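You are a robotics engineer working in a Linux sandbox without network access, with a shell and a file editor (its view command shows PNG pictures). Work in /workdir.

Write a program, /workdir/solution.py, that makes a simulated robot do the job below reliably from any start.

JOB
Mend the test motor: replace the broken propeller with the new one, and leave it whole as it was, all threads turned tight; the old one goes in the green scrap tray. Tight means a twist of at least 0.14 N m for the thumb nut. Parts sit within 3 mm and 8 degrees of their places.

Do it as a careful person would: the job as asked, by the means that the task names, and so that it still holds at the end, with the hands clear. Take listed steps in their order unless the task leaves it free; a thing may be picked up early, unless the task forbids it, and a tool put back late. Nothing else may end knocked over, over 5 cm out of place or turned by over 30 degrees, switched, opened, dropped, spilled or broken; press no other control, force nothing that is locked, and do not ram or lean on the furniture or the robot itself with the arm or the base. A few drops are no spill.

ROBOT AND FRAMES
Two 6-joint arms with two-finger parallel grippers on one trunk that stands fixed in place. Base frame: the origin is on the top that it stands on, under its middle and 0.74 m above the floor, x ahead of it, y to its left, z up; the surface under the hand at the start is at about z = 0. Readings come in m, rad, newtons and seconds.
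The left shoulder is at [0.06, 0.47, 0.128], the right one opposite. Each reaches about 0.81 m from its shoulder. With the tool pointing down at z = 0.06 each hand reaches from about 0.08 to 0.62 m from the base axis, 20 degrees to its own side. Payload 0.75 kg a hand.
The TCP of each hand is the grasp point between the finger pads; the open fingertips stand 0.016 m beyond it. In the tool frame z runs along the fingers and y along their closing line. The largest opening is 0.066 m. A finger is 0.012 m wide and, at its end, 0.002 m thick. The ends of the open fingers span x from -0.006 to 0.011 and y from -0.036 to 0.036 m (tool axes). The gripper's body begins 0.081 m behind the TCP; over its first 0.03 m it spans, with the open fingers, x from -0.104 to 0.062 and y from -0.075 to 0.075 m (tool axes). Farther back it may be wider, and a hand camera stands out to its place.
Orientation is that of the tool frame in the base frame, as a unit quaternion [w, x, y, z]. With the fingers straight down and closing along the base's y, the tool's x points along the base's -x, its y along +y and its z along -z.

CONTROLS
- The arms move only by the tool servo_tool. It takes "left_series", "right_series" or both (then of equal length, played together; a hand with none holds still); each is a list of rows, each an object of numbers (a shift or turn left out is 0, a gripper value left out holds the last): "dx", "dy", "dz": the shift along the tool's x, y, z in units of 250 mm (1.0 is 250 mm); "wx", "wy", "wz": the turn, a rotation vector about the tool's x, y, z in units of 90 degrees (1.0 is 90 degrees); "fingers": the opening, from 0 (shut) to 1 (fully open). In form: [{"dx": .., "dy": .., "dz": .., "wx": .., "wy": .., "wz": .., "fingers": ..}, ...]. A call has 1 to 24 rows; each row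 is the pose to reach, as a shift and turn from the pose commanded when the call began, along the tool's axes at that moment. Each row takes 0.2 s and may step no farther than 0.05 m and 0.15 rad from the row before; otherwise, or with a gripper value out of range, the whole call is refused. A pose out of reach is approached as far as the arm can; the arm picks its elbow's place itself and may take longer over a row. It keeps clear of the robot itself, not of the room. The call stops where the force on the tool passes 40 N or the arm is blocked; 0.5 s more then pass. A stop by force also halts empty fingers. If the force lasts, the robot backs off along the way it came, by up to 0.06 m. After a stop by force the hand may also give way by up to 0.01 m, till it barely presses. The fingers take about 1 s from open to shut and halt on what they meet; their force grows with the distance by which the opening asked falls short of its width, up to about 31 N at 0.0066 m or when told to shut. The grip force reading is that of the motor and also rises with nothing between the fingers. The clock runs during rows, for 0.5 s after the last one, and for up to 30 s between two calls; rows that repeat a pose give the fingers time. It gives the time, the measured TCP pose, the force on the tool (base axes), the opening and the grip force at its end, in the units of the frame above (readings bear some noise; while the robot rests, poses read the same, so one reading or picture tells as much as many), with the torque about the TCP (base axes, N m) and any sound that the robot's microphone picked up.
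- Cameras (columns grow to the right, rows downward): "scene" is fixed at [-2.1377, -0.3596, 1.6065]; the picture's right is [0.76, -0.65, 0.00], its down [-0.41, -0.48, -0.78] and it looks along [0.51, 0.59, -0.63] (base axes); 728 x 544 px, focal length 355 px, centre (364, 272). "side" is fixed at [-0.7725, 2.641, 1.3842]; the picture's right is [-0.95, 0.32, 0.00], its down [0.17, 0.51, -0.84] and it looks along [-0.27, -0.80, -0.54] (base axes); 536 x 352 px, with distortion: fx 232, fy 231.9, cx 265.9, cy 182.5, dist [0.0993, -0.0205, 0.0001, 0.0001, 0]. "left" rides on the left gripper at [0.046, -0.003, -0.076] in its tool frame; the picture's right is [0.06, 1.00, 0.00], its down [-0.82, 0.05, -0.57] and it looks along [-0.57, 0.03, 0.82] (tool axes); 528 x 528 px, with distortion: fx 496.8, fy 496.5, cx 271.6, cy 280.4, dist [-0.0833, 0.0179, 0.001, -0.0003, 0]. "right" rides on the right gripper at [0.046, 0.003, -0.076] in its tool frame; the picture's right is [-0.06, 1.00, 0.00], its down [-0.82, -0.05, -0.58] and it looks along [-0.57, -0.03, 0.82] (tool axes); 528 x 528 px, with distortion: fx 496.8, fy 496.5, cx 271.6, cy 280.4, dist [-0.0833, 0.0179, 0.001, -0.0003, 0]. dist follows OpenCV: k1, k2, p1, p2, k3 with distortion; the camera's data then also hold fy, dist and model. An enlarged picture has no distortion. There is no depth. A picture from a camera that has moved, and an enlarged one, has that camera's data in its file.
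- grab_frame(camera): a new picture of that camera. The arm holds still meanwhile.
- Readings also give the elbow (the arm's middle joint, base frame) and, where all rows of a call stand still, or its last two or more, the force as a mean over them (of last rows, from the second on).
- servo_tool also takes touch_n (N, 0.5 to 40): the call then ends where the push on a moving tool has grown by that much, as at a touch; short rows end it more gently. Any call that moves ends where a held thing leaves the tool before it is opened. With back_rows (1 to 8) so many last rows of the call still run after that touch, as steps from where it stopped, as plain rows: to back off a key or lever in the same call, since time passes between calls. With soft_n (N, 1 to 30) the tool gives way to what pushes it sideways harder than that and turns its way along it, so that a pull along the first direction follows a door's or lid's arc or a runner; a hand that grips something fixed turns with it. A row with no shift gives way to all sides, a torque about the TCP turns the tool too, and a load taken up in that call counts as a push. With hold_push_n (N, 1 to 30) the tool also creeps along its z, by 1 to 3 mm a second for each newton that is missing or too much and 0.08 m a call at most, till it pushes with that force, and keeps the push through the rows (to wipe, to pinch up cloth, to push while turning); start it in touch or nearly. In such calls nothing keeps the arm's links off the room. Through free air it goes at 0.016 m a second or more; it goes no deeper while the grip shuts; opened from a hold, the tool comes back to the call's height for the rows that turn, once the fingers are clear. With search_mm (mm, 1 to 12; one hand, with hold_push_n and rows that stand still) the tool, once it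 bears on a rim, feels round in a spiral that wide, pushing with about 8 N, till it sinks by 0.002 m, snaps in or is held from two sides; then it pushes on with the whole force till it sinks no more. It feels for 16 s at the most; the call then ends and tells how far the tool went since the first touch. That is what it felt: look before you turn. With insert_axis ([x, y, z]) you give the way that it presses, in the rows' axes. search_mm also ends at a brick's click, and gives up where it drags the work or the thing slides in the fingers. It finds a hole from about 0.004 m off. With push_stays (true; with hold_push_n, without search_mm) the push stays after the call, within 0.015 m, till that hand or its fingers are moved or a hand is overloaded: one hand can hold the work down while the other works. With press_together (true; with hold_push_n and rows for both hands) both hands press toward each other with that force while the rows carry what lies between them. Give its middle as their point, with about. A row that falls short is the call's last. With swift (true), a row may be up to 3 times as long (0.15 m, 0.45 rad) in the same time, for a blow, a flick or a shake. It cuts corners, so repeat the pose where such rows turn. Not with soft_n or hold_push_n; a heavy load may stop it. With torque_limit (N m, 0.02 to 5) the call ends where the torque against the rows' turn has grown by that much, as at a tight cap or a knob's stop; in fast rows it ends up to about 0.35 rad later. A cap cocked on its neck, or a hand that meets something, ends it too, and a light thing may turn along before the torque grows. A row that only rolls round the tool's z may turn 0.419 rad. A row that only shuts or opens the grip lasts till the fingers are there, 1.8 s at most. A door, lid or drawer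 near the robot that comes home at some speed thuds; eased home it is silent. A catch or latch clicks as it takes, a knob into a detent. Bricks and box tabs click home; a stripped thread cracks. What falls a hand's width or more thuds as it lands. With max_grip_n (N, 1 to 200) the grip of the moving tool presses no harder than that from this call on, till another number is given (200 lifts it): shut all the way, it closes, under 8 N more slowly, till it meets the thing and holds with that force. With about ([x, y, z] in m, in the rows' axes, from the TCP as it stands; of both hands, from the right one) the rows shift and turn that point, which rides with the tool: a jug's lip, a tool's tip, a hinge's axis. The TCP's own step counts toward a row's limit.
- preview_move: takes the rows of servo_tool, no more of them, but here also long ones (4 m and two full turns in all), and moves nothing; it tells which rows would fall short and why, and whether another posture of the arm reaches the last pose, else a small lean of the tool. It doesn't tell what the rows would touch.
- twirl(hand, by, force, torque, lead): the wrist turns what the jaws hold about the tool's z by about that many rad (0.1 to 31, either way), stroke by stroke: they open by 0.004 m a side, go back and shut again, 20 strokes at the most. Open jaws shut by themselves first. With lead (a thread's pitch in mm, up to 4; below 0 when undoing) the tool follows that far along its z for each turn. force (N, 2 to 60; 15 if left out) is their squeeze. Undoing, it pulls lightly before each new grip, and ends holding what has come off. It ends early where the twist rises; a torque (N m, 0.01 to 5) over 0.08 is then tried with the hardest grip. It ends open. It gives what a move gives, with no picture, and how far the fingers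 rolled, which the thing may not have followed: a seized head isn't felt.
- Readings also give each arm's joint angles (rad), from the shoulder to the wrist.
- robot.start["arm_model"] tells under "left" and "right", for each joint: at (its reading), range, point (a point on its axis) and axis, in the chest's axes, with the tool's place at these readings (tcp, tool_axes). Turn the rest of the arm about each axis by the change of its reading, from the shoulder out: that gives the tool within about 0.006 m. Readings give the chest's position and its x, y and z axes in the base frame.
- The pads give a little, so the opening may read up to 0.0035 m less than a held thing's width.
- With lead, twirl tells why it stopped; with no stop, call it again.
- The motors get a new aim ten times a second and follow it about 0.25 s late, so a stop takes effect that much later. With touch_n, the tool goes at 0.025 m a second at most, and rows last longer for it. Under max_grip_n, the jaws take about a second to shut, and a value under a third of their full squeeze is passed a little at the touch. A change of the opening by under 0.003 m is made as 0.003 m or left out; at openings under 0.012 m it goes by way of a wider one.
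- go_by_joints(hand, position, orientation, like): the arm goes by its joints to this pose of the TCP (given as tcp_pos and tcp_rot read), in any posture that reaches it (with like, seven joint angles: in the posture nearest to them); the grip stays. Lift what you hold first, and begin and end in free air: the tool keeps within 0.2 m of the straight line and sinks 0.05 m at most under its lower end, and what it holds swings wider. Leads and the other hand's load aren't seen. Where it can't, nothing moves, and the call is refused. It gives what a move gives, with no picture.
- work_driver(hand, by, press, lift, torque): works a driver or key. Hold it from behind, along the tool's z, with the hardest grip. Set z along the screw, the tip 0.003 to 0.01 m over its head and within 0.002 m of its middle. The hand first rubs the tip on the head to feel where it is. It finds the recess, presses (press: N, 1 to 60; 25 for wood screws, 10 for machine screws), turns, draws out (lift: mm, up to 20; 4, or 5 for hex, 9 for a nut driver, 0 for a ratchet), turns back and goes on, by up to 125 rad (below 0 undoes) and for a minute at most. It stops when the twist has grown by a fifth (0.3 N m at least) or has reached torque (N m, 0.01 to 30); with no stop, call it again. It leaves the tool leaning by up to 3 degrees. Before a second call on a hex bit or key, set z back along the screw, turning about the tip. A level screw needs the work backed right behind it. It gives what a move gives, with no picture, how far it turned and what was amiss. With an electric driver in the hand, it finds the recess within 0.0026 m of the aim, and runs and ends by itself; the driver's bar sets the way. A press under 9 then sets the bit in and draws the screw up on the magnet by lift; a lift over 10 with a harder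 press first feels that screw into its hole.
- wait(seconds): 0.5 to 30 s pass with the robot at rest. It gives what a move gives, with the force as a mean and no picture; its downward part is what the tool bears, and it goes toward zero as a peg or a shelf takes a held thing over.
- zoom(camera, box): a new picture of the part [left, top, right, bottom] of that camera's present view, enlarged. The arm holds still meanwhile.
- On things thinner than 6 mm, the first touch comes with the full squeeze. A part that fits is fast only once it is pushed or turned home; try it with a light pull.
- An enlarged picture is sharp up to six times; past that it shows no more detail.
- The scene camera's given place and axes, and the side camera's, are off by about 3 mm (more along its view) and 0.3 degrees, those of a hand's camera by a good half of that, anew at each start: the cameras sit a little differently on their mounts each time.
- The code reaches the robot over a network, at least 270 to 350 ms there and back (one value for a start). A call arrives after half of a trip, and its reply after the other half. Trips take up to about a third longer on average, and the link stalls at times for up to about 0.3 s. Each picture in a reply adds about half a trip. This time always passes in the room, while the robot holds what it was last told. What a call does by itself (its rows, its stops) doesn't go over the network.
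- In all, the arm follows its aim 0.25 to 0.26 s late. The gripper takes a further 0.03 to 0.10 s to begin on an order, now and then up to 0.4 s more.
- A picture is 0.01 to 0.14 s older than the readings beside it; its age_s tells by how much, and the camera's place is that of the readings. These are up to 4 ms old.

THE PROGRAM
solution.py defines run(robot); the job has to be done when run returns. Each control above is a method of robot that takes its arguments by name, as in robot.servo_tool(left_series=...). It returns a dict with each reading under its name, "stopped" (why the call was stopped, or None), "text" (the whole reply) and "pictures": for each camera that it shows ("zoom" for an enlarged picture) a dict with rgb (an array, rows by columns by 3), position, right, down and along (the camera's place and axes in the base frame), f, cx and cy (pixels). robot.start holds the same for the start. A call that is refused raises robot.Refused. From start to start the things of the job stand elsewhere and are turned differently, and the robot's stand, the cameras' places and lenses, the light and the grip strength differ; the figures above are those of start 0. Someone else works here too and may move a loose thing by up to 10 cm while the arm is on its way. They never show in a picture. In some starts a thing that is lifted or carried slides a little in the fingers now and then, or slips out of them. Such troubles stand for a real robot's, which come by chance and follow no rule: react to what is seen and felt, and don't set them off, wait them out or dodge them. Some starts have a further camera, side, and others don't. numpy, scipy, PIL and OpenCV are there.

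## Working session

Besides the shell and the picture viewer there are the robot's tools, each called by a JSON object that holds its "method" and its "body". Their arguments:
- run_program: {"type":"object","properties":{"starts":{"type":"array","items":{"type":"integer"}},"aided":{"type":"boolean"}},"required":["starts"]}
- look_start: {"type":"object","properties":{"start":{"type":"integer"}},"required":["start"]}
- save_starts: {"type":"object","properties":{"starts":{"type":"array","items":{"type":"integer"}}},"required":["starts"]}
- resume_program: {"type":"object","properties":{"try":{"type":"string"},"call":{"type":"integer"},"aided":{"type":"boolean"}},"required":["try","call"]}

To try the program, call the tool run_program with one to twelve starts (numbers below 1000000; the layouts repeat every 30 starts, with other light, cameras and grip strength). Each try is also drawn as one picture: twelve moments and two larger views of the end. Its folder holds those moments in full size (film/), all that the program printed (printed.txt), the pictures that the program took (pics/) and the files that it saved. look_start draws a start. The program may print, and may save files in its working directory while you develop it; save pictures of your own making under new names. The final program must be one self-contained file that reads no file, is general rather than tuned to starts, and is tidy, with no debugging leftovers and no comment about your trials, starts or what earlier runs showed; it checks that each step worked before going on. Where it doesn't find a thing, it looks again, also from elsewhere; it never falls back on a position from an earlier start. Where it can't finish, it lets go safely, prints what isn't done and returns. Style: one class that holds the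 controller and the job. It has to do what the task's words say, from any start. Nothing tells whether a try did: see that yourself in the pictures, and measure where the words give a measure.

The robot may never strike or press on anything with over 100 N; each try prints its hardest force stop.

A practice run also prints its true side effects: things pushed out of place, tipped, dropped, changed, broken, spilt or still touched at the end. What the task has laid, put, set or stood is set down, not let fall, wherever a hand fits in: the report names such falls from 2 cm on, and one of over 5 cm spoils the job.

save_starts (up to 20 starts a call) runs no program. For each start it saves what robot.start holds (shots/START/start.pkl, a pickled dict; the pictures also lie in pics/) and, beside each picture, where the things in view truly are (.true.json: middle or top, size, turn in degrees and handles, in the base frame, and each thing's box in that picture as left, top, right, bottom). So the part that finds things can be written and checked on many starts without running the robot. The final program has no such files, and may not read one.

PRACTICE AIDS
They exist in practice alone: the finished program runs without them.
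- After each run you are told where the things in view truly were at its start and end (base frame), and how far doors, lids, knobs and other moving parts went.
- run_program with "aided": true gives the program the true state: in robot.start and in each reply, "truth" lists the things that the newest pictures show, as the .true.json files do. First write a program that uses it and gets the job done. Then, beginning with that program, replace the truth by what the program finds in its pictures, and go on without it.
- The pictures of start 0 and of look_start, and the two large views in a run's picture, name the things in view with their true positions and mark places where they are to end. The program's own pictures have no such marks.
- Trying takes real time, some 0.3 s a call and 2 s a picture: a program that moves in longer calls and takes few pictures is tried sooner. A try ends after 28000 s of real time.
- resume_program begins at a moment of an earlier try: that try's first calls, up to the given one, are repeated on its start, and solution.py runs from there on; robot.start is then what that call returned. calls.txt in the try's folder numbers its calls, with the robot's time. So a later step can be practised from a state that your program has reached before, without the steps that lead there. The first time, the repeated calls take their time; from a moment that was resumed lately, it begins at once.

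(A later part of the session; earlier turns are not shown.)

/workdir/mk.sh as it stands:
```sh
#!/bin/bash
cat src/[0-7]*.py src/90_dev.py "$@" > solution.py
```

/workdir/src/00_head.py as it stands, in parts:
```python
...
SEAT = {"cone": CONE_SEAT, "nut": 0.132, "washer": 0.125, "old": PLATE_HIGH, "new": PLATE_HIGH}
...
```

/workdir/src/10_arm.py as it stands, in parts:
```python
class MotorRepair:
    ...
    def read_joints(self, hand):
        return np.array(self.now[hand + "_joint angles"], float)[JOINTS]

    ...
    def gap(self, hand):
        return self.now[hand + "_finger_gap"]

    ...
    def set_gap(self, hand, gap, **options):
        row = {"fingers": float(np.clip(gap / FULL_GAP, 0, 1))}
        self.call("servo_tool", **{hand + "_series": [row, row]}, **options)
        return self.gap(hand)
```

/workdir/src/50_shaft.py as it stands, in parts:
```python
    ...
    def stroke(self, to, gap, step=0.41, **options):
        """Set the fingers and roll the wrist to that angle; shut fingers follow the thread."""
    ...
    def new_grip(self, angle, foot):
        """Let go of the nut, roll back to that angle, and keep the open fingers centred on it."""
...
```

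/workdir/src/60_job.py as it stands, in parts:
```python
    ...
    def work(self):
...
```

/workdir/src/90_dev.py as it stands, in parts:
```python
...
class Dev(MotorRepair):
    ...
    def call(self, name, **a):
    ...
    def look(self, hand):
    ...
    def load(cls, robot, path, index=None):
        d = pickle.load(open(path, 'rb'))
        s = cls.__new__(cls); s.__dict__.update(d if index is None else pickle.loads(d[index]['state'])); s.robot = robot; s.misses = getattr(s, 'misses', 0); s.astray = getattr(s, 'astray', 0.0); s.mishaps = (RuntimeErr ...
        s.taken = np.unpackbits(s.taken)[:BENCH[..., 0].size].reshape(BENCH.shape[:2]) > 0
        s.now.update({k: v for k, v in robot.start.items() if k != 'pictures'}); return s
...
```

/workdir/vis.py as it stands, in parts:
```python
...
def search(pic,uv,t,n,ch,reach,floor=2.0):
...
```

{"method": "run_program", "body": {"starts": [27,28,29,30,31,33,38,46], "aided": true}}

```text
start 27: the program ran to its end; ended at 613 s after 273 calls; force stops 0; side effects: none; picture: runs/052_start27/film.png
truly, at the start (base frame, m): drive plate middle [0.34, -0.09, 0.111], turned -90.0 degrees; new propeller middle [0.192, -0.221, 0.03], turned -16.0 degrees; spinner cone middle [0.34, -0.09, 0.154], turned -90.0 degrees; broken propeller middle [0.34, -0.083, 0.119], turned -90.0 degrees; scrap top [0.3, 0.14, 0.004], turned -90.0 degrees; radio bay middle [0.37, 0.52, 0.041], turned -90.0 degrees; leaflet middle [0.583, 0.52, 0.133], turned -90.0 degrees; motor test stand middle [0.34, -0.09, 0.079], turned -90.0 degrees; peg block middle [0.192, -0.221, 0.016], turned -16.0 degrees; radio receiver middle [0.39, 0.31, 0.01], turned -93.0 degrees; clamp bar middle [0.21, 0.44, 0.022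], turned -90.0 degrees; leaflet middle [0.554, -0.135, 0.133], turned -91.0 degrees; receiver pack middle [0.27, 0.31, 0.015], turned -86.0 degrees; small parts board middle [0.21, 0.523, 0.012], turned -90.0 degrees; standard servo middle [0.41, 0.735, 0.022], turned -88.0 degrees; standard servo middle [0.32, 0.735, 0.022], turned -93.0 degrees
truly, at the end (base frame, m): new propeller middle [0.34, -0.09, 0.119], turned -90.0 degrees; spinner cone middle [0.34, -0.09, 0.154], turned -89.0 degrees; broken propeller middle [0.294, 0.139, 0.01], turned 0.0 degrees; scrap top [0.3, 0.14, 0.004], turned -90.0 degrees; receiver pack middle [0.27, 0.31, 0.015], turned -86.0 degrees; peg block middle [0.192, -0.22, 0.016], turned -16.0 degrees; clamp bar middle [0.21, 0.44, 0.022], turned -90.0 degrees; motor test stand middle [0.34, -0.09, 0.079], turned -90.0 degrees; radio receiver middle [0.39, 0.31, 0.01], turned -93.0 degrees; green scrap tray middle [0.3, 0.14, 0.018], turned -90.0 degrees; small parts board middle [0.21, 0.523, 0.012], turned -90.0 degrees; leaflet middle [0.554, -0.135, 0.133], turned -91.0 degrees; radio bay middle [0.37, 0.52, 0.041], turned -90.0 degrees; leaflet middle [0.583, 0.52, 0.133], turned -90.0 degrees
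The motor is mended.

start 28: the program ran to its end; ended at 572 s after 259 calls; force stops 0; side effects: none; picture: runs/052_start28/film.png
truly, at the start (base frame, m): drive plate middle [0.39, -0.04, 0.111], turned -90.0 degrees; new propeller middle [0.378, -0.18, 0.03], turned 1.0 degrees; spinner cone middle [0.39, -0.04, 0.154], turned -90.0 degrees; broken propeller middle [0.39, -0.033, 0.119], turned -90.0 degrees; scrap top [0.35, 0.19, 0.004], turned -90.0 degrees; peg block middle [0.378, -0.18, 0.016], turned 1.0 degrees; motor test stand middle [0.39, -0.04, 0.079], turned -90.0 degrees; green scrap tray middle [0.35, 0.19, 0.018], turned -90.0 degrees; receiver pack middle [0.32, 0.36, 0.015], turned -86.0 degrees; leaflet middle [0.625, -0.041, 0.133], turned -95.0 degrees; radio receiver middle [0.44, 0.36, 0.01], turned -93.0 degrees
truly, at the end (base frame, m): spinner cone middle [0.39, -0.04, 0.154], turned -90.0 degrees; broken propeller middle [0.345, 0.191, 0.01], turned 0.0 degrees; scrap top [0.35, 0.19, 0.004], turned -90.0 degrees; peg block middle [0.377, -0.18, 0.016], turned 1.0 degrees; receiver pack middle [0.32, 0.36, 0.015], turned -86.0 degrees; clamp bar middle [0.26, 0.49, 0.022], turned -90.0 degrees; green scrap tray middle [0.35, 0.19, 0.018], turned -90.0 degrees; motor test stand middle [0.39, -0.04, 0.079], turned -90.0 degrees; radio receiver middle [0.44, 0.36, 0.01], turned -93.0 degrees; small parts board middle [0.26, 0.572, 0.012], turned -90.0 degrees; radio bay middle [0.42, 0.57, 0.041], turned -90.0 degrees; leaflet middle [0.625, -0.041, 0.133], turned -95.0 degrees
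The motor is mended.

start 29: the program ran to its end; ended at 720 s after 330 calls; force stops 0; side effects: none; picture: runs/052_start29/film.png
truly, at the start (base frame, m): drive plate middle [0.39, -0.04, 0.111], turned -90.0 degrees; new propeller middle [0.329, -0.245, 0.03], turned 20.0 degrees; spinner cone middle [0.39, -0.04, 0.154], turned -90.0 degrees; broken propeller middle [0.39, -0.033, 0.119], turned -90.0 degrees; scrap top [0.35, 0.19, 0.004], turned -90.0 degrees; peg block middle [0.329, -0.245, 0.016], turned 20.0 degrees; motor test stand middle [0.39, -0.04, 0.079], turned -90.0 degrees; green scrap tray middle [0.35, 0.19, 0.018], turned -90.0 degrees; receiver pack middle [0.32, 0.36, 0.015], turned -86.0 degrees; leaflet middle [0.611, 0.0, 0.133], turned -91.0 degrees
truly, at the end (base frame, m): spinner cone middle [0.39, -0.04, 0.154], turned -172.0 degrees; broken propeller middle [0.34, 0.187, 0.01], turned 0.0 degrees; scrap top [0.35, 0.19, 0.004], turned -90.0 degrees; peg block middle [0.328, -0.245, 0.016], turned 20.0 degrees; receiver pack middle [0.32, 0.36, 0.015], turned -86.0 degrees; green scrap tray middle [0.35, 0.19, 0.018], turned -90.0 degrees; motor test stand middle [0.39, -0.04, 0.079], turned -90.0 degrees; small parts board middle [0.26, 0.572, 0.012], turned -90.0 degrees; radio bay middle [0.42, 0.57, 0.041], turned -90.0 degrees; leaflet middle [0.611, 0.0, 0.133], turned -91.0 degrees
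Trouble: the right hand was stopped on its way (stopped in row 5 (right hand): the held thing left the tool; the commanded pose is now the measured one).
The motor is mended.

start 30: the program ran to its end; ended at 619 s after 266 calls; force stops 0; side effects: none; picture: runs/052_start30/film.png
truly, at the start (base frame, m): drive plate middle [0.39, -0.04, 0.111], turned -90.0 degrees; new propeller middle [0.262, -0.224, 0.03], turned 34.0 degrees; spinner cone middle [0.39, -0.04, 0.154], turned -90.0 degrees; broken propeller middle [0.39, -0.033, 0.119], turned -90.0 degrees; scrap top [0.35, 0.19, 0.004], turned -90.0 degrees; peg block middle [0.262, -0.224, 0.016], turned 34.0 degrees; green scrap tray middle [0.35, 0.19, 0.018], turned -90.0 degrees; motor test stand middle [0.39, -0.04, 0.079], turned -90.0 degrees; receiver pack middle [0.32, 0.36, 0.015], turned -86.0 degrees; leaflet middle [0.609, -0.009, 0.133], turned -92.0 degrees; radio receiver middle [0.44, 0.36, 0.01], turned -93.0 degrees
truly, at the end (base frame, m): new propeller middle [0.39, -0.039, 0.119], turned -90.0 degrees; spinner cone middle [0.39, -0.04, 0.154], turned -77.0 degrees; broken propeller middle [0.345, 0.189, 0.01], turned 1.0 degrees; scrap top [0.35, 0.19, 0.004], turned -90.0 degrees; peg block middle [0.262, -0.224, 0.016], turned 34.0 degrees; receiver pack middle [0.32, 0.36, 0.015], turned -86.0 degrees; clamp bar middle [0.26, 0.49, 0.022], turned -90.0 degrees; green scrap tray middle [0.35, 0.19, 0.018], turned -90.0 degrees; motor test stand middle [0.39, -0.04, 0.079], turned -90.0 degrees; radio receiver middle [0.44, 0.36, 0.01], turned -93.0 degrees; small parts board middle [0.26, 0.572, 0.012], turned -90.0 degrees; radio bay middle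 [0.42, 0.57, 0.041], turned -90.0 degrees; leaflet middle [0.609, -0.009, 0.133], turned -92.0 degrees
The motor is mended.

start 31: the program ran to its end; ended at 623 s after 268 calls; force stops 0; side effects: none; picture: runs/052_start31/film.png
truly, at the start (base frame, m): drive plate middle [0.34, -0.14, 0.111], turned -90.0 degrees; new propeller middle [0.267, -0.337, 0.03], turned -21.0 degrees; spinner cone middle [0.34, -0.14, 0.154], turned -90.0 degrees; broken propeller middle [0.34, -0.133, 0.119], turned -90.0 degrees; scrap top [0.3, 0.09, 0.004], turned -90.0 degrees; leaflet middle [0.584, 0.47, 0.133], turned -90.0 degrees; radio bay middle [0.37, 0.47, 0.041], turned -90.0 degrees; motor test stand middle [0.34, -0.14, 0.079], turned -90.0 degrees; peg block middle [0.267, -0.337, 0.016], turned -21.0 degrees; leaflet middle [0.559, -0.158, 0.133], turned -90.0 degrees; small parts board middle [0.21, 0.473, 0.012], turned -90.0 degrees; standard servo middle [0.41, 0.685, 0.022], turned -88.0 degrees; radio receiver middle [0.39, 0.26, 0.01], turned -93.0 degrees
truly, at the end (base frame, m): drive plate middle [0.338, -0.139, 0.111], turned -88.0 degrees; new propeller middle [0.339, -0.139, 0.119], turned -89.0 degrees; spinner cone middle [0.338, -0.139, 0.154], turned -86.0 degrees; broken propeller middle [0.295, 0.092, 0.01], turned 0.0 degrees; scrap top [0.3, 0.09, 0.004], turned -90.0 degrees; motor test stand middle [0.338, -0.139, 0.079], turned -89.0 degrees; peg block middle [0.266, -0.336, 0.016], turned -21.0 degrees; receiver pack middle [0.27, 0.26, 0.015], turned -86.0 degrees; small parts board middle [0.21, 0.473, 0.012], turned -90.0 degrees; radio bay middle [0.37, 0.47, 0.041], turned -90.0 degrees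; leaflet middle [0.559, -0.158, 0.133], turned -90.0 degrees; green scrap tray middle [0.3, 0.09, 0.018], turned -90.0 degrees; leaflet middle [0.584, 0.47, 0.133], turned -90.0 degrees
The motor is mended.

start 33: the program ran to its end; ended at 602 s after 271 calls; force stops 0; side effects: none; picture: runs/052_start33/film.png
truly, at the start (base frame, m): new propeller middle [0.19, -0.296, 0.03], turned 18.0 degrees; spinner cone middle [0.34, -0.09, 0.154], turned -90.0 degrees; broken propeller middle [0.34, -0.083, 0.119], turned -90.0 degrees; scrap top [0.3, 0.14, 0.004], turned -90.0 degrees; radio bay middle [0.37, 0.52, 0.041], turned -90.0 degrees; leaflet middle [0.584, 0.52, 0.133], turned -90.0 degrees; peg block middle [0.19, -0.296, 0.016], turned 18.0 degrees; radio receiver middle [0.39, 0.31, 0.01], turned -93.0 degrees; motor test stand middle [0.34, -0.09, 0.079], turned -90.0 degrees; small parts board middle [0.21, 0.522, 0.012], turned -90.0 degrees; standard servo middle [0.41, 0.735, 0.022], turned -88.0 degrees; leaflet middle [0.557, -0.093, 0.133], turned -89.0 degrees; standard servo middle [0.32, 0.735, 0.022], turned -93.0 degrees; standard servo middle [0.23, 0.735, 0.022], turned -86.0 degrees; green scrap tray middle [0.3, 0.14, 0.018], turned -90.0 degrees
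truly, at the end (base frame, m): new propeller middle [0.34, -0.091, 0.119], turned -90.0 degrees; spinner cone middle [0.34, -0.091, 0.154], turned -87.0 degrees; broken propeller middle [0.296, 0.14, 0.01], turned 0.0 degrees; scrap top [0.3, 0.14, 0.004], turned -90.0 degrees; receiver pack middle [0.27, 0.31, 0.015], turned -86.0 degrees; peg block middle [0.189, -0.296, 0.016], turned 18.0 degrees; motor test stand middle [0.34, -0.091, 0.079], turned -90.0 degrees; small parts board middle [0.21, 0.522, 0.012], turned -90.0 degrees; green scrap tray middle [0.3, 0.14, 0.018], turned -90.0 degrees; leaflet middle [0.557, -0.093, 0.133], turned -89.0 degrees; radio bay middle [0.37, 0.52, 0.041], turned -90.0 degrees; leaflet middle [0.584, 0.52, 0.133], turned -90.0 degrees
Trouble: the thumb nut has been moved.
The motor is mended.

start 38: the program ran to its end; ended at 580 s after 260 calls; force stops 0; side effects: none; picture: runs/052_start38/film.png
truly, at the start (base frame, m): drive plate middle [0.39, -0.09, 0.111], turned -90.0 degrees; new propeller middle [0.239, -0.251, 0.03], turned -28.0 degrees; spinner cone middle [0.39, -0.09, 0.154], turned -90.0 degrees; broken propeller middle [0.39, -0.083, 0.119], turned -90.0 degrees; scrap top [0.35, 0.14, 0.004], turned -90.0 degrees; motor test stand middle [0.39, -0.09, 0.079], turned -90.0 degrees; peg block middle [0.239, -0.251, 0.016], turned -28.0 degrees; green scrap tray middle [0.35, 0.14, 0.018], turned -90.0 degrees; leaflet middle [0.605, -0.153, 0.133], turned -92.0 degrees; receiver pack middle [0.32, 0.31, 0.015], turned -86.0 degrees; radio receiver middle [0.44, 0.31, 0.01], turned -93.0 degrees
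truly, at the end (base frame, m): new propeller middle [0.386, -0.088, 0.119], turned -86.0 degrees; spinner cone middle [0.386, -0.088, 0.154], turned -84.0 degrees; broken propeller middle [0.344, 0.139, 0.01], turned 0.0 degrees; scrap top [0.35, 0.14, 0.004], turned -90.0 degrees; peg block middle [0.238, -0.253, 0.016], turned -28.0 degrees; clamp bar middle [0.26, 0.44, 0.022], turned -90.0 degrees; receiver pack middle [0.32, 0.31, 0.015], turned -86.0 degrees; motor test stand middle [0.386, -0.088, 0.079], turned -87.0 degrees; small parts board middle [0.26, 0.522, 0.012], turned -90.0 degrees; radio receiver middle [0.44, 0.31, 0.01], turned -93.0 degrees; green scrap tray middle [0.35, 0.14, 0.018], turned -90.0 degrees; radio bay middle [0.42, 0.52, 0.041], turned -90.0 degrees; leaflet middle [0.605, -0.153, 0.133], turned -92.0 degrees
The motor is mended.

start 46: the program ran to its end; ended at 576 s after 261 calls; force stops 0; side effects: none; picture: runs/052_start46/film.png
truly, at the start (base frame, m): drive plate middle [0.39, -0.14, 0.111], turned -90.0 degrees; new propeller middle [0.34, -0.393, 0.03], turned 21.0 degrees; spinner cone middle [0.39, -0.14, 0.154], turned -90.0 degrees; broken propeller middle [0.39, -0.133, 0.119], turned -90.0 degrees; radio bay middle [0.42, 0.47, 0.041], turned -90.0 degrees; motor test stand middle [0.39, -0.14, 0.079], turned -90.0 degrees; leaflet middle [0.634, 0.47, 0.133], turned -90.0 degrees; clamp bar middle [0.26, 0.39, 0.022], turned -90.0 degrees; small parts board middle [0.26, 0.473, 0.012], turned -90.0 degrees; peg block middle [0.34, -0.393, 0.016], turned 21.0 degrees; standard servo middle [0.37, 0.685, 0.022], turned -93.0 degrees; standard servo middle [0.46, 0.685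, 0.022], turned -88.0 degrees; radio receiver middle [0.44, 0.26, 0.01], turned -93.0 degrees; receiver pack middle [0.32, 0.26, 0.015], turned -86.0 degrees; standard servo middle [0.28, 0.685, 0.022], turned -86.0 degrees; leaflet middle [0.619, -0.225, 0.133], turned -87.0 degrees
truly, at the end (base frame, m): drive plate middle [0.386, -0.138, 0.111], turned -87.0 degrees; new propeller middle [0.386, -0.138, 0.119], turned -87.0 degrees; spinner cone middle [0.386, -0.138, 0.154], turned -84.0 degrees; broken propeller middle [0.344, 0.088, 0.01], turned 0.0 degrees; scrap top [0.35, 0.09, 0.004], turned -90.0 degrees; clamp bar middle [0.26, 0.39, 0.022], turned -90.0 degrees; motor test stand middle [0.386, -0.138, 0.079], turned -87.0 degrees; receiver pack middle [0.32, 0.26, 0.015], turned -86.0 degrees; peg block middle [0.34, -0.393, 0.016], turned 21.0 degrees; small parts board middle [0.26, 0.473, 0.012], turned -90.0 degrees; radio receiver middle [0.44, 0.26, 0.01], turned -93.0 degrees; radio bay middle [0.42, 0.47, 0.041], turned -90.0 degrees; green scrap tray middle [0.35, 0.09, 0.018], turned -90.0 degrees; leaflet middle [0.619, -0.225, 0.133], turned -87.0 degrees; standard servo middle [0.28, 0.685, 0.022], turned -86.0 degrees
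The motor is mended.
```

```bash
cd /workdir; for f in runs/052_*/trace.txt; do echo "$(basename $(dirname $f)): $(grep -h 'TRUTH' $f | grep -E 'new prop|washer|thumb|cone' | awk '{k=$2$3; v[k]=$0} END{for(k in v) print v[k]}' | sed -E 's/ *TRUTH (\w+) (\w+) \[.*\] yaw (\S+) tilt (\S+) \[(\S+),.*/\2 \3 \4 \5;/' | sort | tr '\n' ' ')"; done; grep -n -B3 -A3 "Trouble" runs/052_start29/trace.txt | cut -c1-120; grep -E "PICK|ON SHAFT cone" runs/052_start29/trace.txt | cut -c1-70 | tail -6; cat > probe.py <<'E'
def experiment(robot):
    class T(Dev):
        def probe(self, tag):
            for limit in (0.05, 0.08, 0.11, 0.14, 0.17, 0.2, 0.24, 0.3):
                self.new_grip(0.5, SEAT['nut'] + 0.001)
                t = [x['yaw'] for x in self.log[-1]['truth'] if 'thumb' in x['name']]
                s = self.stroke(-0.3, 0, step=0.04, max_grip_n=200, torque_limit=limit)
                print('P', tag, limit, t, bool(s), self.read_joints('right')[5], self.now['right_torque'][2])
                if not s: break
        def unscrew(self, foot):
            self.probe('found'); return super().unscrew(foot)
        def screw_on(self, foot):
            super().screw_on(foot); self.probe('mine'); raise KeyError
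    T(robot).work()
E
./mk.sh probe.py
```

```text
052_start27: cone -89.0 0 0.129; nut 87.0 0 0.132; propeller -90.0 0 0.113; washer -90.0 0 0.125; 
052_start28: cone -90.0 0 0.129; nut 63.0 0 0.132; propeller -91.0 0 0.113; washer -110.0 0 0.125; 
052_start29: cone -172.0 0 0.129; nut 107.0 0 0.132; propeller -90.0 0 0.113; washer -90.0 0 0.125; 
052_start30: cone -77.0 0 0.129; nut 73.0 0 0.132; propeller -90.0 0 0.113; washer -72.0 0 0.125; 
052_start31: cone -86.0 0 0.129; nut 88.0 0 0.132; propeller -89.0 0 0.113; washer -89.0 0 0.125; 
052_start33: cone -87.0 0 0.129; nut 118.0 0 0.132; propeller -90.0 0 0.113; washer -90.0 0 0.125; 
052_start38: cone -84.0 0 0.129; nut 91.0 0 0.132; propeller -86.0 0 0.113; washer 93.0 0 0.125; 
052_start46: cone -84.0 0 0.129; nut 90.0 0 0.132; propeller -87.0 0 0.113; washer -128.0 0 0.125; 
33-   grip True cone [ 2.07 -0.28 19.43] lean [1.09 0.11] yaw 0.0
34-   TRUTH spinner cone [0.243, -0.06, 0.224] yaw -90.0 tilt 0 [0.198, 0.25]
35-#22 [39] servo r5  p=[-149.1  -20.3   84.2] r=[ 0.4 -0.3 -0.1] F=[0.5, 0.3, 2.3] q=[1178  376 1550  -45 1195] Tz=0.06
36:Trouble: the right hand was stopped on its way (stopped in row 5 (right hand): the held thing left the tool; the comm
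37-#23 [41] servo r2  p=[-149.4  -20.8   84.1] r=[ 0.3 -0.3 -0.1] F=[-0.1, -1.7, -1.4] q=[1178  375 1552  -45 1195] Tz=0
38-#24 [44] servo r12  p=[-150.4  -20.   214.3] r=[-0.4  0.2  0. ] F=[-3.1, -3.5, -3.4] q=[1179  319 1197  -42 1622] Tz=
39-#25 [47] servo r8  p=[-47.2  -0.5 204.1] r=[-0.   0.2 -0.2] F=[4.9, 8.8, 2.8] q=[1008  613  752  -40 1767] Tz=-0.07 g
   PICK left old (0, 0, 0) 0.0
   PICK right new (0, 0, 0) 5.0
   PICK right washer (0, 0, 0) 0.0
   PICK right nut (0, 0, 0) 0.0
   PICK right cone (0, 0, 0) 0.0
   ON SHAFT cone (array([  0.  ,   0.02, 129.06]), array([ 0.01, -0.05
```

{"method": "run_program", "body": {"starts": [28], "aided": true}}

```text
start 28: the program ran to its end; ended at 591 s after 271 calls; force stops 0; side effects: ms nut is still touched; picture: runs/053_start28/film.png
truly, at the start (base frame, m): drive plate middle [0.39, -0.04, 0.111], turned -90.0 degrees; new propeller middle [0.378, -0.18, 0.03], turned 1.0 degrees; spinner cone middle [0.39, -0.04, 0.154], turned -90.0 degrees; broken propeller middle [0.39, -0.033, 0.119], turned -90.0 degrees; scrap top [0.35, 0.19, 0.004], turned -90.0 degrees; peg block middle [0.378, -0.18, 0.016], turned 1.0 degrees; motor test stand middle [0.39, -0.04, 0.079], turned -90.0 degrees; green scrap tray middle [0.35, 0.19, 0.018], turned -90.0 degrees; receiver pack middle [0.32, 0.36, 0.015], turned -86.0 degrees; leaflet middle [0.625, -0.041, 0.133], turned -95.0 degrees; radio receiver middle [0.44, 0.36, 0.01], turned -93.0 degrees
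truly, at the end (base frame, m): drive plate middle [0.39, -0.04, 0.111], turned -90.0 degrees; new propeller middle [0.391, -0.04, 0.119], turned -91.0 degrees; prop washer middle [0.391, -0.04, 0.129], turned -44.0 degrees; thumb nut middle [0.39, -0.04, 0.139], turned -162.0 degrees; spinner cone middle [0.234, -0.058, 0.026], turned -89.0 degrees; broken propeller middle [0.346, 0.193, 0.01], turned 0.0 degrees; scrap top [0.35, 0.19, 0.004], turned -90.0 degrees; motor test stand middle [0.39, -0.04, 0.079], turned -90.0 degrees; peg block middle [0.377, -0.18, 0.016], turned 1.0 degrees; leaflet middle [0.625, -0.041, 0.133], turned -95.0 degrees; green scrap tray middle [0.35, 0.19, 0.018], turned -90.0 degrees; receiver pack middle [0.32, 0.36, 0.015], turned -86.0 degrees; clamp bar middle [0.26, 0.49, 0.022], turned -90.0 degrees; radio receiver middle [0.44, 0.36, 0.01], turned -93.0 degrees; small parts board middle [0.26, 0.572, 0.012], turned -90.0 degrees; radio bay middle [0.42, 0.57, 0.041], turned -90.0 degrees
P found 0.05 [-90.0] True 0.485 0.36
P found 0.08 [-89.0] True 0.487 0.33
P found 0.11 [-89.0] True 0.478 0.34
P found 0.14 [-88.0] True 0.478 0.33
P found 0.17 [-88.0] True 0.466 0.31
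P found 0.2 [-87.0] True 0.445 0.33
P found 0.24 [-86.0] False -0.276 -0.05
Trouble: the right hand was stopped on its way (stopped in row 6 (right hand): the held thing left the tool; the commanded pose is now the measured one).
P mine 0.05 [146.0] True 0.468 0.3
P mine 0.08 [147.0] True 0.489 0.32
P mine 0.11 [148.0] True 0.49 0.31
P mine 0.14 [150.0] True 0.478 0.21
P mine 0.17 [152.0] False -0.283 -0.08
!screw_on:1805 < build:1644 < attempt:1672 < work:1704 KeyError
```

```bash
cd /workdir; grep -E "torque_limit" runs/053_start28/trace.txt | sed -E "s/p=\[.*Tz/Tz/; s/'max_grip_n': 200, //; s/head pan.*//" | cut -c1-250 | awk 'NR<=2 || NR>=12' ; echo; for f in runs/052_*/trace.txt; do grep -E "torque_limit.: 0.2\}|torque_limit.: 0.08.*stopped|TRUTH thumb" $f | sed -E "s/.*servo r([0-9]+).*limit.: ([0-9.]+).*Tz=(\S+).*j7=(\S+)( stopped in row ([0-9]+))?.*/[\2 T\3 j\4 r\6]/; s/.*yaw (\S+) tilt.*/\1/" | tail -7 | tr '\n' ' '; echo; done; grep -l "torque" runs/0[012]*/solution.py | tr '\n' ' '
```

```text
#37 [62] servo r22 {'torque_limit': 0.05} Tz=0.36 gap=24.6 gf=30.2 j7=0.485 stopped in row 4 (right hand): the torque grew by the amount asked; the commanded pose is now the measured one
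#40 [66] servo r22 {'torque_limit': 0.08} Tz=0.33 gap=24.6 gf=29.6 j7=0.487 stopped in row 4 (right hand): the torque grew by the amount asked; the commanded pose is now the measured one
#241 [528] servo r23 {'torque_limit': 0.08} Tz=0.08 gap=24.9 gf=29.9 j7=2.777 
#244 [540] servo r23 {'torque_limit': 0.08} Tz=0.1 gap=24.9 gf=29.7 j7=2.779 
#248 [553] servo r23 {'torque_limit': 0.08} Tz=-0.2 gap=24.9 gf=30.4 j7=1.335 stopped in row 18 (right hand): the torque grew by the amount asked; the commanded pose is now the measured one
#251 [559] servo r16 {'torque_limit': 0.2} Tz=-0.29 gap=24.6 gf=29.6 j7=0.771 stopped in row 8 (right hand): the torque grew by the amount asked; the commanded pose is now the measured one
#254 [564] servo r15 {'torque_limit': 0.2} Tz=-0.29 gap=24.6 gf=30.2 j7=0.785 stopped in row 8 (right hand): the torque grew by the amount asked; the commanded pose is now the measured one
#257 [568] servo r21 {'torque_limit': 0.05} Tz=0.3 gap=25.8 gf=30.4 j7=0.468 stopped in row 3 (right hand): the torque grew by the amount asked; the commanded pose is now the measured one
#261 [574] servo r22 {'torque_limit': 0.08} Tz=0.32 gap=25.8 gf=29.9 j7=0.489 stopped in row 4 (right hand): the torque grew by the amount asked; the commanded pose is now the measured one
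#265 [579] servo r22 {'torque_limit': 0.11} Tz=0.31 gap=25.8 gf=30.0 j7=0.49 stopped in row 4 (right hand): the torque grew by the amount asked; the commanded pose is now the measured one
#268 [582] servo r22 {'torque_limit': 0.14} Tz=0.21 gap=25.8 gf=30.4 j7=0.478 stopped in row 4 (right hand): the torque grew by the amount asked; the commanded pose is now the measured one
#271 [591] servo r22 {'torque_limit': 0.17} Tz=-0.08 gap=25.5 gf=30.4 j7=-0.283 

-33.0 [0.08 T-0.25 j1.25 r19] 91.0 [0.2 T-0.29 j0.661 r6] 88.0 [0.2 T-0.28 j0.675 r6] 87.0 
-23.0 [0.08 T-0.21 j1.913 r21] 78.0 [0.2 T-0.07 j0.901 r11] 68.0 [0.2 T-0.25 j0.536 r4] 63.0 
-31.0 [0.08 T-0.19 j0.78 r16] 119.0 [0.2 T-0.33 j0.857 r10] 111.0 [0.2 T-0.31 j0.555 r4] 107.0 
-39.0 [0.08 T-0.25 j1.382 r19] 81.0 [0.2 T-0.15 j0.819 r9] 78.0 [0.2 T-0.32 j0.557 r4] 73.0 
-38.0 [0.08 T-0.22 j1.121 r19] 93.0 [0.2 T-0.31 j0.565 r4] 89.0 [0.2 T-0.11 j0.572 r4] 88.0 
3.0 [0.08 T-0.21 j1.318 r19] 123.0 [0.2 T-0.25 j0.744 r8] 119.0 [0.2 T-0.11 j0.773 r8] 118.0 
-36.0 [0.08 T-0.34 j1.035 r18] 99.0 [0.2 T-0.14 j0.525 r4] 94.0 [0.2 T-0.27 j0.546 r4] 91.0 
-6.0 [0.08 T-0.31 j1.564 r20] 99.0 [0.2 T-0.2 j0.569 r4] 94.0 [0.2 T-0.04 j0.567 r4] 90.0 
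runs/003_start0/solution.py runs/004_start0/solution.py runs/005_start0/solution.py runs/005_start5/solution.py runs/006_start0/solution.py runs/007_start0/solution.py runs/008_start0/solution.py runs/009_start0/solution.py runs/010_start0/solution.py runs/011_start0/solution.py runs/012_start0/solution.py runs/013_start0/solution.py runs/014_start0/solution.py runs/015_start0/solution.py runs/016_start0/solution.py runs/017_start0/solution.py runs/018_start0/solution.py runs/019_start0/solution.py runs/020_start0/solution.py runs/021_start0/solution.py runs/022_start0/solution.py runs/023_start0/solution.py runs/024_start0/solution.py runs/025_start0/solution.py runs/026_start0/solution.py runs/027_start0/solution.py runs/027_start1/solution.py runs/027_start8/solution.py runs/028_start0/solution.py runs/028_start1/solution.py runs/028_start8/solution.py runs/029_start1/solution.py 
```

```bash
cd /workdir; grep -E "^#(24[7-9]|25[0-4]) " runs/053_start28/trace.txt | sed -E "s/p=\[.*Tz/Tz/; s/head pan.*//" | cut -c1-120; cat > res.py <<'E'
def experiment(robot):
    j = Dev.load(robot, '/workdir/runs/053_start28/log.pkl', IDX); j.quiet = True; j.ncall = 0
    def yaw():
        j.look('right'); return [x['yaw'] for x in j.log[-1]['truth'] if 'thumb' in x['name'] or 'stand' in x['name']]
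    def roll(by, fingers=0.0):
        r = j.call('servo_tool', right_series=[dict(wz=by / (np.pi / 2), fingers=fingers)] * 2)
        return f"{j.read_joints('right')[5]:.3f}/{r['right_torque'][2]:.2f}" + ('!' + r['text'].split('heard')[1][:20] if 'heard' in r['text'] else '')
    print('free', [roll(b, 0.6) for b in (0.03, 0.03, 0.03, -0.03, -0.03, -0.03)])
    j.set_gap('right', 0, max_grip_n=200); print('gap', j.gap('right'), yaw())
    for k in range(4): print('T', *[roll(0.025) for _ in range(4)], yaw())
    for k in range(5): print('U', *[roll(-0.025) for _ in range(4)], yaw())
E
python3 - <<'E'
import re
t=open('/workdir/runs/053_start28/trace.txt').read()
m=re.search(r'#(250) look (\d+)',t); print(m and m.groups())
if m:
    s=open('/workdir/res.py').read().replace('IDX',m[2]); open('/workdir/res.py','w').write(s)
E
sed -i 's/\[-700:\]/[-1800:]/' src/90_dev.py; ./mk.sh res.py
```

```text
#247 [546] servo r2  Tz=-0.08 gap=39.7 gf=0.0 j7=-2.784 
#248 [553] servo r23 {'max_grip_n': 200, 'torque_limit': 0.08} Tz=-0.2 gap=24.9 gf=30.4 j7=1.335 stopped in row 18 (righ
#249 [554] servo r4  Tz=-0.05 gap=39.7 gf=0.1 j7=0.497 
#250 look 71
#251 [559] servo r16 {'max_grip_n': 200, 'torque_limit': 0.2} Tz=-0.29 gap=24.6 gf=29.6 j7=0.771 stopped in row 8 (right
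#252 [560] servo r2  Tz=-0.09 gap=39.7 gf=0.1 j7=0.501 
#253 look 72
#254 [564] servo r15 {'max_grip_n': 200, 'torque_limit': 0.2} Tz=-0.29 gap=24.6 gf=30.2 j7=0.785 stopped in row 8 (right
('250', '71')
```

{"method": "resume_program", "body": {"try": "053_start28", "call": 250, "aided": true}}

```text
start 28: the program ran to its end; ended at 614 s after 53 calls; force stops 0; side effects: ms nut is still touched; picture: runs/054_start28/film.png
truly, at the start (base frame, m): drive plate middle [0.39, -0.04, 0.111], turned -90.0 degrees; new propeller middle [0.378, -0.18, 0.03], turned 1.0 degrees; spinner cone middle [0.39, -0.04, 0.154], turned -90.0 degrees; broken propeller middle [0.39, -0.033, 0.119], turned -90.0 degrees; scrap top [0.35, 0.19, 0.004], turned -90.0 degrees; peg block middle [0.378, -0.18, 0.016], turned 1.0 degrees; motor test stand middle [0.39, -0.04, 0.079], turned -90.0 degrees; green scrap tray middle [0.35, 0.19, 0.018], turned -90.0 degrees; receiver pack middle [0.32, 0.36, 0.015], turned -86.0 degrees; leaflet middle [0.625, -0.041, 0.133], turned -95.0 degrees; radio receiver middle [0.44, 0.36, 0.01], turned -93.0 degrees
truly, at the end (base frame, m): drive plate middle [0.39, -0.04, 0.111], turned -90.0 degrees; new propeller middle [0.391, -0.04, 0.119], turned -91.0 degrees; prop washer middle [0.391, -0.04, 0.129], turned -44.0 degrees; thumb nut middle [0.39, -0.04, 0.139], turned 168.0 degrees; spinner cone middle [0.234, -0.058, 0.026], turned -89.0 degrees; broken propeller middle [0.346, 0.193, 0.01], turned 0.0 degrees; scrap top [0.35, 0.19, 0.004], turned -90.0 degrees; motor test stand middle [0.39, -0.04, 0.079], turned -90.0 degrees; peg block middle [0.377, -0.18, 0.016], turned 1.0 degrees; leaflet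 middle [0.625, -0.041, 0.133], turned -95.0 degrees; green scrap tray middle [0.35, 0.19, 0.018], turned -90.0 degrees; receiver pack middle [0.32, 0.36, 0.015], turned -86.0 degrees; clamp bar middle [0.26, 0.49, 0.022], turned -90.0 degrees; radio receiver middle [0.44, 0.36, 0.01], turned -93.0 degrees; small parts board middle [0.26, 0.572, 0.012], turned -90.0 degrees; radio bay middle [0.42, 0.57, 0.041], turned -90.0 degrees
free ['0.513/0.06', '0.543/0.04', '0.572/0.06', '0.550/-0.02', '0.525/-0.06', '0.492/-0.05']
gap 0.0255 [153.0, -90.0]
T 0.499/0.16 0.524/0.14 0.555/0.14 0.586/0.04 [153.0, -90.0]
T 0.607/0.12 0.623/0.13 0.649/0.21 0.674/0.25 [152.0, -90.0]
T 0.700/0.27 0.719/0.25 0.750/0.30 0.775/0.34 [148.0, -90.0]
T 0.799/0.31 0.824/0.31 0.846/0.32 0.874/0.33 [143.0, -90.0]
U 0.871/-0.18 0.853/-0.26 0.831/-0.33 0.805/-0.27 [145.0, -90.0]
U 0.777/-0.34 0.756/-0.31 0.728/-0.32 0.705/-0.30 [150.0, -90.0]
U 0.674/-0.27 0.649/-0.25 0.625/-0.23 0.599/-0.24 [156.0, -90.0]
U 0.571/-0.19 0.546/-0.22 0.522/-0.20 0.497/-0.17 [162.0, -90.0]
U 0.469/-0.13 0.450/-0.16 0.422/-0.13 0.396/-0.16 [168.0, -90.0]
```

```bash
cd /workdir; sed -i 's/\[-1800:\]/[-900:]/' src/90_dev.py; for f in runs/0{33,35,41,49}*/trace.txt; do grep -A14 "^DROP old" $f | grep -E "^DROP|in tray|PICK|Trouble: [^t]" | cut -c1-70 | tr '\n' '|' | sed "s#^#$(basename $(dirname $f)) #"; echo; done | grep .; cat > drop.py <<'E'
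def experiment(robot):
    j = Dev(robot); rs = np.random.RandomState(int(abs(robot.start['right_tcp_pos'][1]) * 1e4) + 7)
    plan = {(n, phase): rs.randint(1, 3) for n in ('cone', 'nut', 'washer', 'old', 'new') for phase in (0, 1) if rs.rand() < 0.4}
    plan['new', 1] = 1; plan['old', 1] = rs.randint(1, 4)
    def sab(n, h):
        key = (n, int(h == 'left' if n == 'old' else 'old' not in j.on_shaft))
        if plan.get(key):
            plan[key] -= 1
            return plan[key] == 0
    j.sabotage = sab
    j.work()
E
./mk.sh drop.py
```

```text
033_start1 DROP old [ -8.16  13.51 221.9 ] False|
033_start2 DROP old [-51.8   33.78 215.04] False|
033_start4 DROP old [-148.11   38.84  216.06] True|
041_start19 DROP old [-92.14  28.72 217.58] False|
041_start22 DROP old [-168.88  255.35  223.68] True|
049_start19 DROP old [-181.9    93.44  214.64] True|
```

{"method": "run_program", "body": {"starts": [22,34,41,44], "aided": true}}

```text
start 22: the program ran to its end; ended at 985 s after 433 calls; force stops 0; side effects: none; picture: runs/055_start22/film.png
truly, at the start (base frame, m): drive plate middle [0.39, -0.04, 0.111], turned -90.0 degrees; new propeller middle [0.372, -0.227, 0.03], turned -4.0 degrees; spinner cone middle [0.39, -0.04, 0.154], turned -90.0 degrees; broken propeller middle [0.39, -0.033, 0.119], turned -90.0 degrees; scrap top [0.35, 0.19, 0.004], turned -90.0 degrees; peg block middle [0.372, -0.227, 0.016], turned -4.0 degrees; motor test stand middle [0.39, -0.04, 0.079], turned -90.0 degrees; green scrap tray middle [0.35, 0.19, 0.018], turned -90.0 degrees; leaflet middle [0.613, 0.065, 0.133], turned -91.0 degrees; receiver pack middle [0.32, 0.36, 0.015], turned -86.0 degrees
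truly, at the end (base frame, m): new propeller middle [0.39, -0.041, 0.119], turned 88.0 degrees; spinner cone middle [0.39, -0.04, 0.154], turned -93.0 degrees; broken propeller middle [0.34, 0.183, 0.01], turned -1.0 degrees; scrap top [0.35, 0.19, 0.004], turned -90.0 degrees; peg block middle [0.371, -0.228, 0.016], turned -4.0 degrees; receiver pack middle [0.32, 0.36, 0.015], turned -86.0 degrees; green scrap tray middle [0.35, 0.19, 0.018], turned -90.0 degrees; motor test stand middle [0.39, -0.04, 0.079], turned -90.0 degrees; small parts board middle [0.26, 0.573, 0.012], turned -90.0 degrees; radio bay middle [0.42, 0.57, 0.041], turned -90.0 degrees
DROP nut [-81.63  -8.82 217.66] True
Trouble: the right hand was stopped on its way (injected slip).
DROP washer [-43.6 -36.3 217.3] False
Trouble: the right hand was stopped on its way (injected slip).
DROP new [-48.05 -18.04 220.44] True
Trouble: the right hand was stopped on its way (injected slip).
The motor is mended.

start 34: the program ran to its end; ended at 1151 s after 455 calls; force stops 0; side effects: none; picture: runs/055_start34/film.png
truly, at the start (base frame, m): drive plate middle [0.39, -0.04, 0.111], turned -90.0 degrees; new propeller middle [0.436, -0.25, 0.03], turned -17.0 degrees; spinner cone middle [0.39, -0.04, 0.154], turned -90.0 degrees; broken propeller middle [0.39, -0.033, 0.119], turned -90.0 degrees; scrap top [0.35, 0.19, 0.004], turned -90.0 degrees; motor test stand middle [0.39, -0.04, 0.079], turned -90.0 degrees; green scrap tray middle [0.35, 0.19, 0.018], turned -90.0 degrees; peg block middle [0.436, -0.25, 0.016], turned -17.0 degrees; receiver pack middle [0.32, 0.36, 0.015], turned -86.0 degrees; leaflet middle [0.636, 0.028, 0.133], turned -91.0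 degrees; radio receiver middle [0.44, 0.36, 0.01], turned -93.0 degrees
truly, at the end (base frame, m): new propeller middle [0.436, -0.25, 0.03], turned -17.0 degrees; spinner cone middle [0.236, -0.059, 0.026], turned -90.0 degrees; broken propeller middle [0.392, -0.035, 0.119], turned -91.0 degrees; receiver pack middle [0.32, 0.36, 0.015], turned -86.0 degrees; peg block middle [0.436, -0.25, 0.016], turned -17.0 degrees; clamp bar middle [0.26, 0.49, 0.022], turned -90.0 degrees; green scrap tray middle [0.35, 0.19, 0.018], turned -90.0 degrees; motor test stand middle [0.391, -0.041, 0.079], turned -92.0 degrees; radio receiver middle [0.44, 0.36, 0.01], turned -93.0 degrees; small parts board middle [0.26, 0.573, 0.012], turned -90.0 degrees; radio bay middle [0.42, 0.57, 0.041], turned -90.0 degrees
DROP nut [-11.06  -0.4  209.58] False
Trouble: the right hand was stopped on its way (injected slip).
Trouble: the thumb nut is nowhere to be seen.
Trouble: the thumb nut is nowhere to be seen.
Trouble: the thumb nut is nowhere to be seen.
Trouble: the thumb nut is nowhere to be seen.
Trouble: the thumb nut is nowhere to be seen.
Trouble: the thumb nut is nowhere to be seen.
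Trouble: the thumb nut is nowhere to be seen.
Not done: taking off the thumb nut, taking off the washer, taking off the broken propeller, scrapping the broken propeller, fitting the new propeller, fitting the washer, fitting the thumb nut, fitting the spinner cone.

start 41: the program ran to its end; ended at 1713 s after 736 calls; force stops 0; side effects: ms broken was dropped, not set down; picture: runs/055_start41/film.png
truly, at the start (base frame, m): drive plate middle [0.34, -0.09, 0.111], turned -90.0 degrees; new propeller middle [0.317, -0.211, 0.03], turned -4.0 degrees; spinner cone middle [0.34, -0.09, 0.154], turned -90.0 degrees; broken propeller middle [0.34, -0.083, 0.119], turned -90.0 degrees; scrap top [0.3, 0.14, 0.004], turned -90.0 degrees; green scrap tray middle [0.3, 0.14, 0.018], turned -90.0 degrees; motor test stand middle [0.34, -0.09, 0.079], turned -90.0 degrees; peg block middle [0.317, -0.211, 0.016], turned -4.0 degrees; leaflet middle [0.575, -0.118, 0.133], turned -88.0 degrees; radio receiver middle [0.39, 0.31, 0.01], turned -93.0 degrees
truly, at the end (base frame, m): drive plate middle [0.345, -0.093, 0.111], turned -85.0 degrees; new propeller middle [0.306, -0.399, 0.011], turned -179.0 degrees; prop washer middle [0.136, -0.214, 0.004], turned 138.0 degrees; thumb nut middle [0.183, -0.208, 0.006], turned 0.0 degrees; spinner cone middle [0.184, -0.107, 0.026], turned -38.0 degrees; peg block middle [0.317, -0.217, 0.016], turned -2.0 degrees; motor test stand middle [0.345, -0.093, 0.079], turned -86.0 degrees; radio receiver middle [0.39, 0.31, 0.01], turned -93.0 degrees; small parts board middle [0.21, 0.522, 0.012], turned -90.0 degrees; green scrap tray middle [0.3, 0.14, 0.018], turned -90.0 degrees; radio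 bay middle [0.37, 0.52, 0.041], turned -90.0 degrees; leaflet middle [0.575, -0.118, 0.133], turned -88.0 degrees; leaflet middle [0.584, 0.52, 0.133], turned -90.0 degrees
.
DROP washer [-184.62 -108.49  222.92] True
Trouble: the right hand was stopped on its way (injected slip).
Trouble: the scrap tray is not where it was.
DROP old [-39.97 246.05 165.81] False
Trouble: the left hand was stopped on its way (injected slip).
DROP new [ -25.46 -117.02  170.08] False
Trouble: the right hand was stopped on its way (injected slip).
Trouble: the new propeller is nowhere to be seen.
Trouble: the right hand gets no good grip on the new propeller.
Trouble: the right hand gets no good grip on the new propeller.
Trouble: the right hand gets no good grip on the new propeller.
Trouble: the right hand gets no good grip on the new propeller.
Trouble: the right hand gets no good grip on the new propeller.
Trouble: the right hand gets no good grip on the new propeller.
Not done: fitting the new propeller, fitting the washer, fitting the thumb nut, fitting the spinner cone.

start 44: the program ran to its end; ended at 836 s after 356 calls; force stops 0; side effects: ms spinner is still touched; picture: runs/055_start44/film.png
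truly, at the start (base frame, m): drive plate middle [0.39, -0.04, 0.111], turned -90.0 degrees; new propeller middle [0.305, -0.228, 0.03], turned -12.0 degrees; spinner cone middle [0.39, -0.04, 0.154], turned -90.0 degrees; broken propeller middle [0.39, -0.033, 0.119], turned -90.0 degrees; scrap top [0.35, 0.19, 0.004], turned -90.0 degrees; motor test stand middle [0.39, -0.04, 0.079], turned -90.0 degrees; peg block middle [0.305, -0.228, 0.016], turned -12.0 degrees; green scrap tray middle [0.35, 0.19, 0.018], turned -90.0 degrees; receiver pack middle [0.32, 0.36, 0.015], turned -86.0 degrees; leaflet middle [0.623, -0.099, 0.133], turned -94.0 degrees; radio receiver middle [0.44, 0.36, 0.01], turned -93.0 degrees
truly, at the end (base frame, m): new propeller middle [0.39, -0.04, 0.119], turned 94.0 degrees; spinner cone middle [0.266, 0.022, 0.289], turned 25.0 degrees; broken propeller middle [0.343, 0.191, 0.01], turned 0.0 degrees; scrap top [0.35, 0.19, 0.004], turned -90.0 degrees; peg block middle [0.304, -0.23, 0.016], turned -12.0 degrees; motor test stand middle [0.39, -0.04, 0.079], turned -90.0 degrees; green scrap tray middle [0.35, 0.19, 0.018], turned -90.0 degrees; leaflet middle [0.623, -0.099, 0.133], turned -94.0 degrees; receiver pack middle [0.32, 0.36, 0.015], turned -86.0 degrees
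DROP new [ -75.   -132.09  221.85] True
Trouble: the right hand was stopped on its way (injected slip).
DROP washer [-218.75 -125.54  219.33] True
Trouble: the right hand was stopped on its way (injected slip).
DROP cone [-132.69  -18.17  222.69] True
Trouble: the right hand was stopped on its way (injected slip).
Trouble: the right hand cannot reach [ 0.28 -0.02  0.37].
Trouble: the left hand cannot reach [0.25 0.07 0.22].
Trouble: there is no room for the spinner cone.
Trouble: there is no room for the spinner cone.
Trouble: there is no room for the spinner cone.
Trouble: there is no room for the spinner cone.
Trouble: there is no room for the spinner cone.
Not done: fitting the spinner cone.
The hands are not clear: row 1 steps farther than a row can; nothing moved.
```

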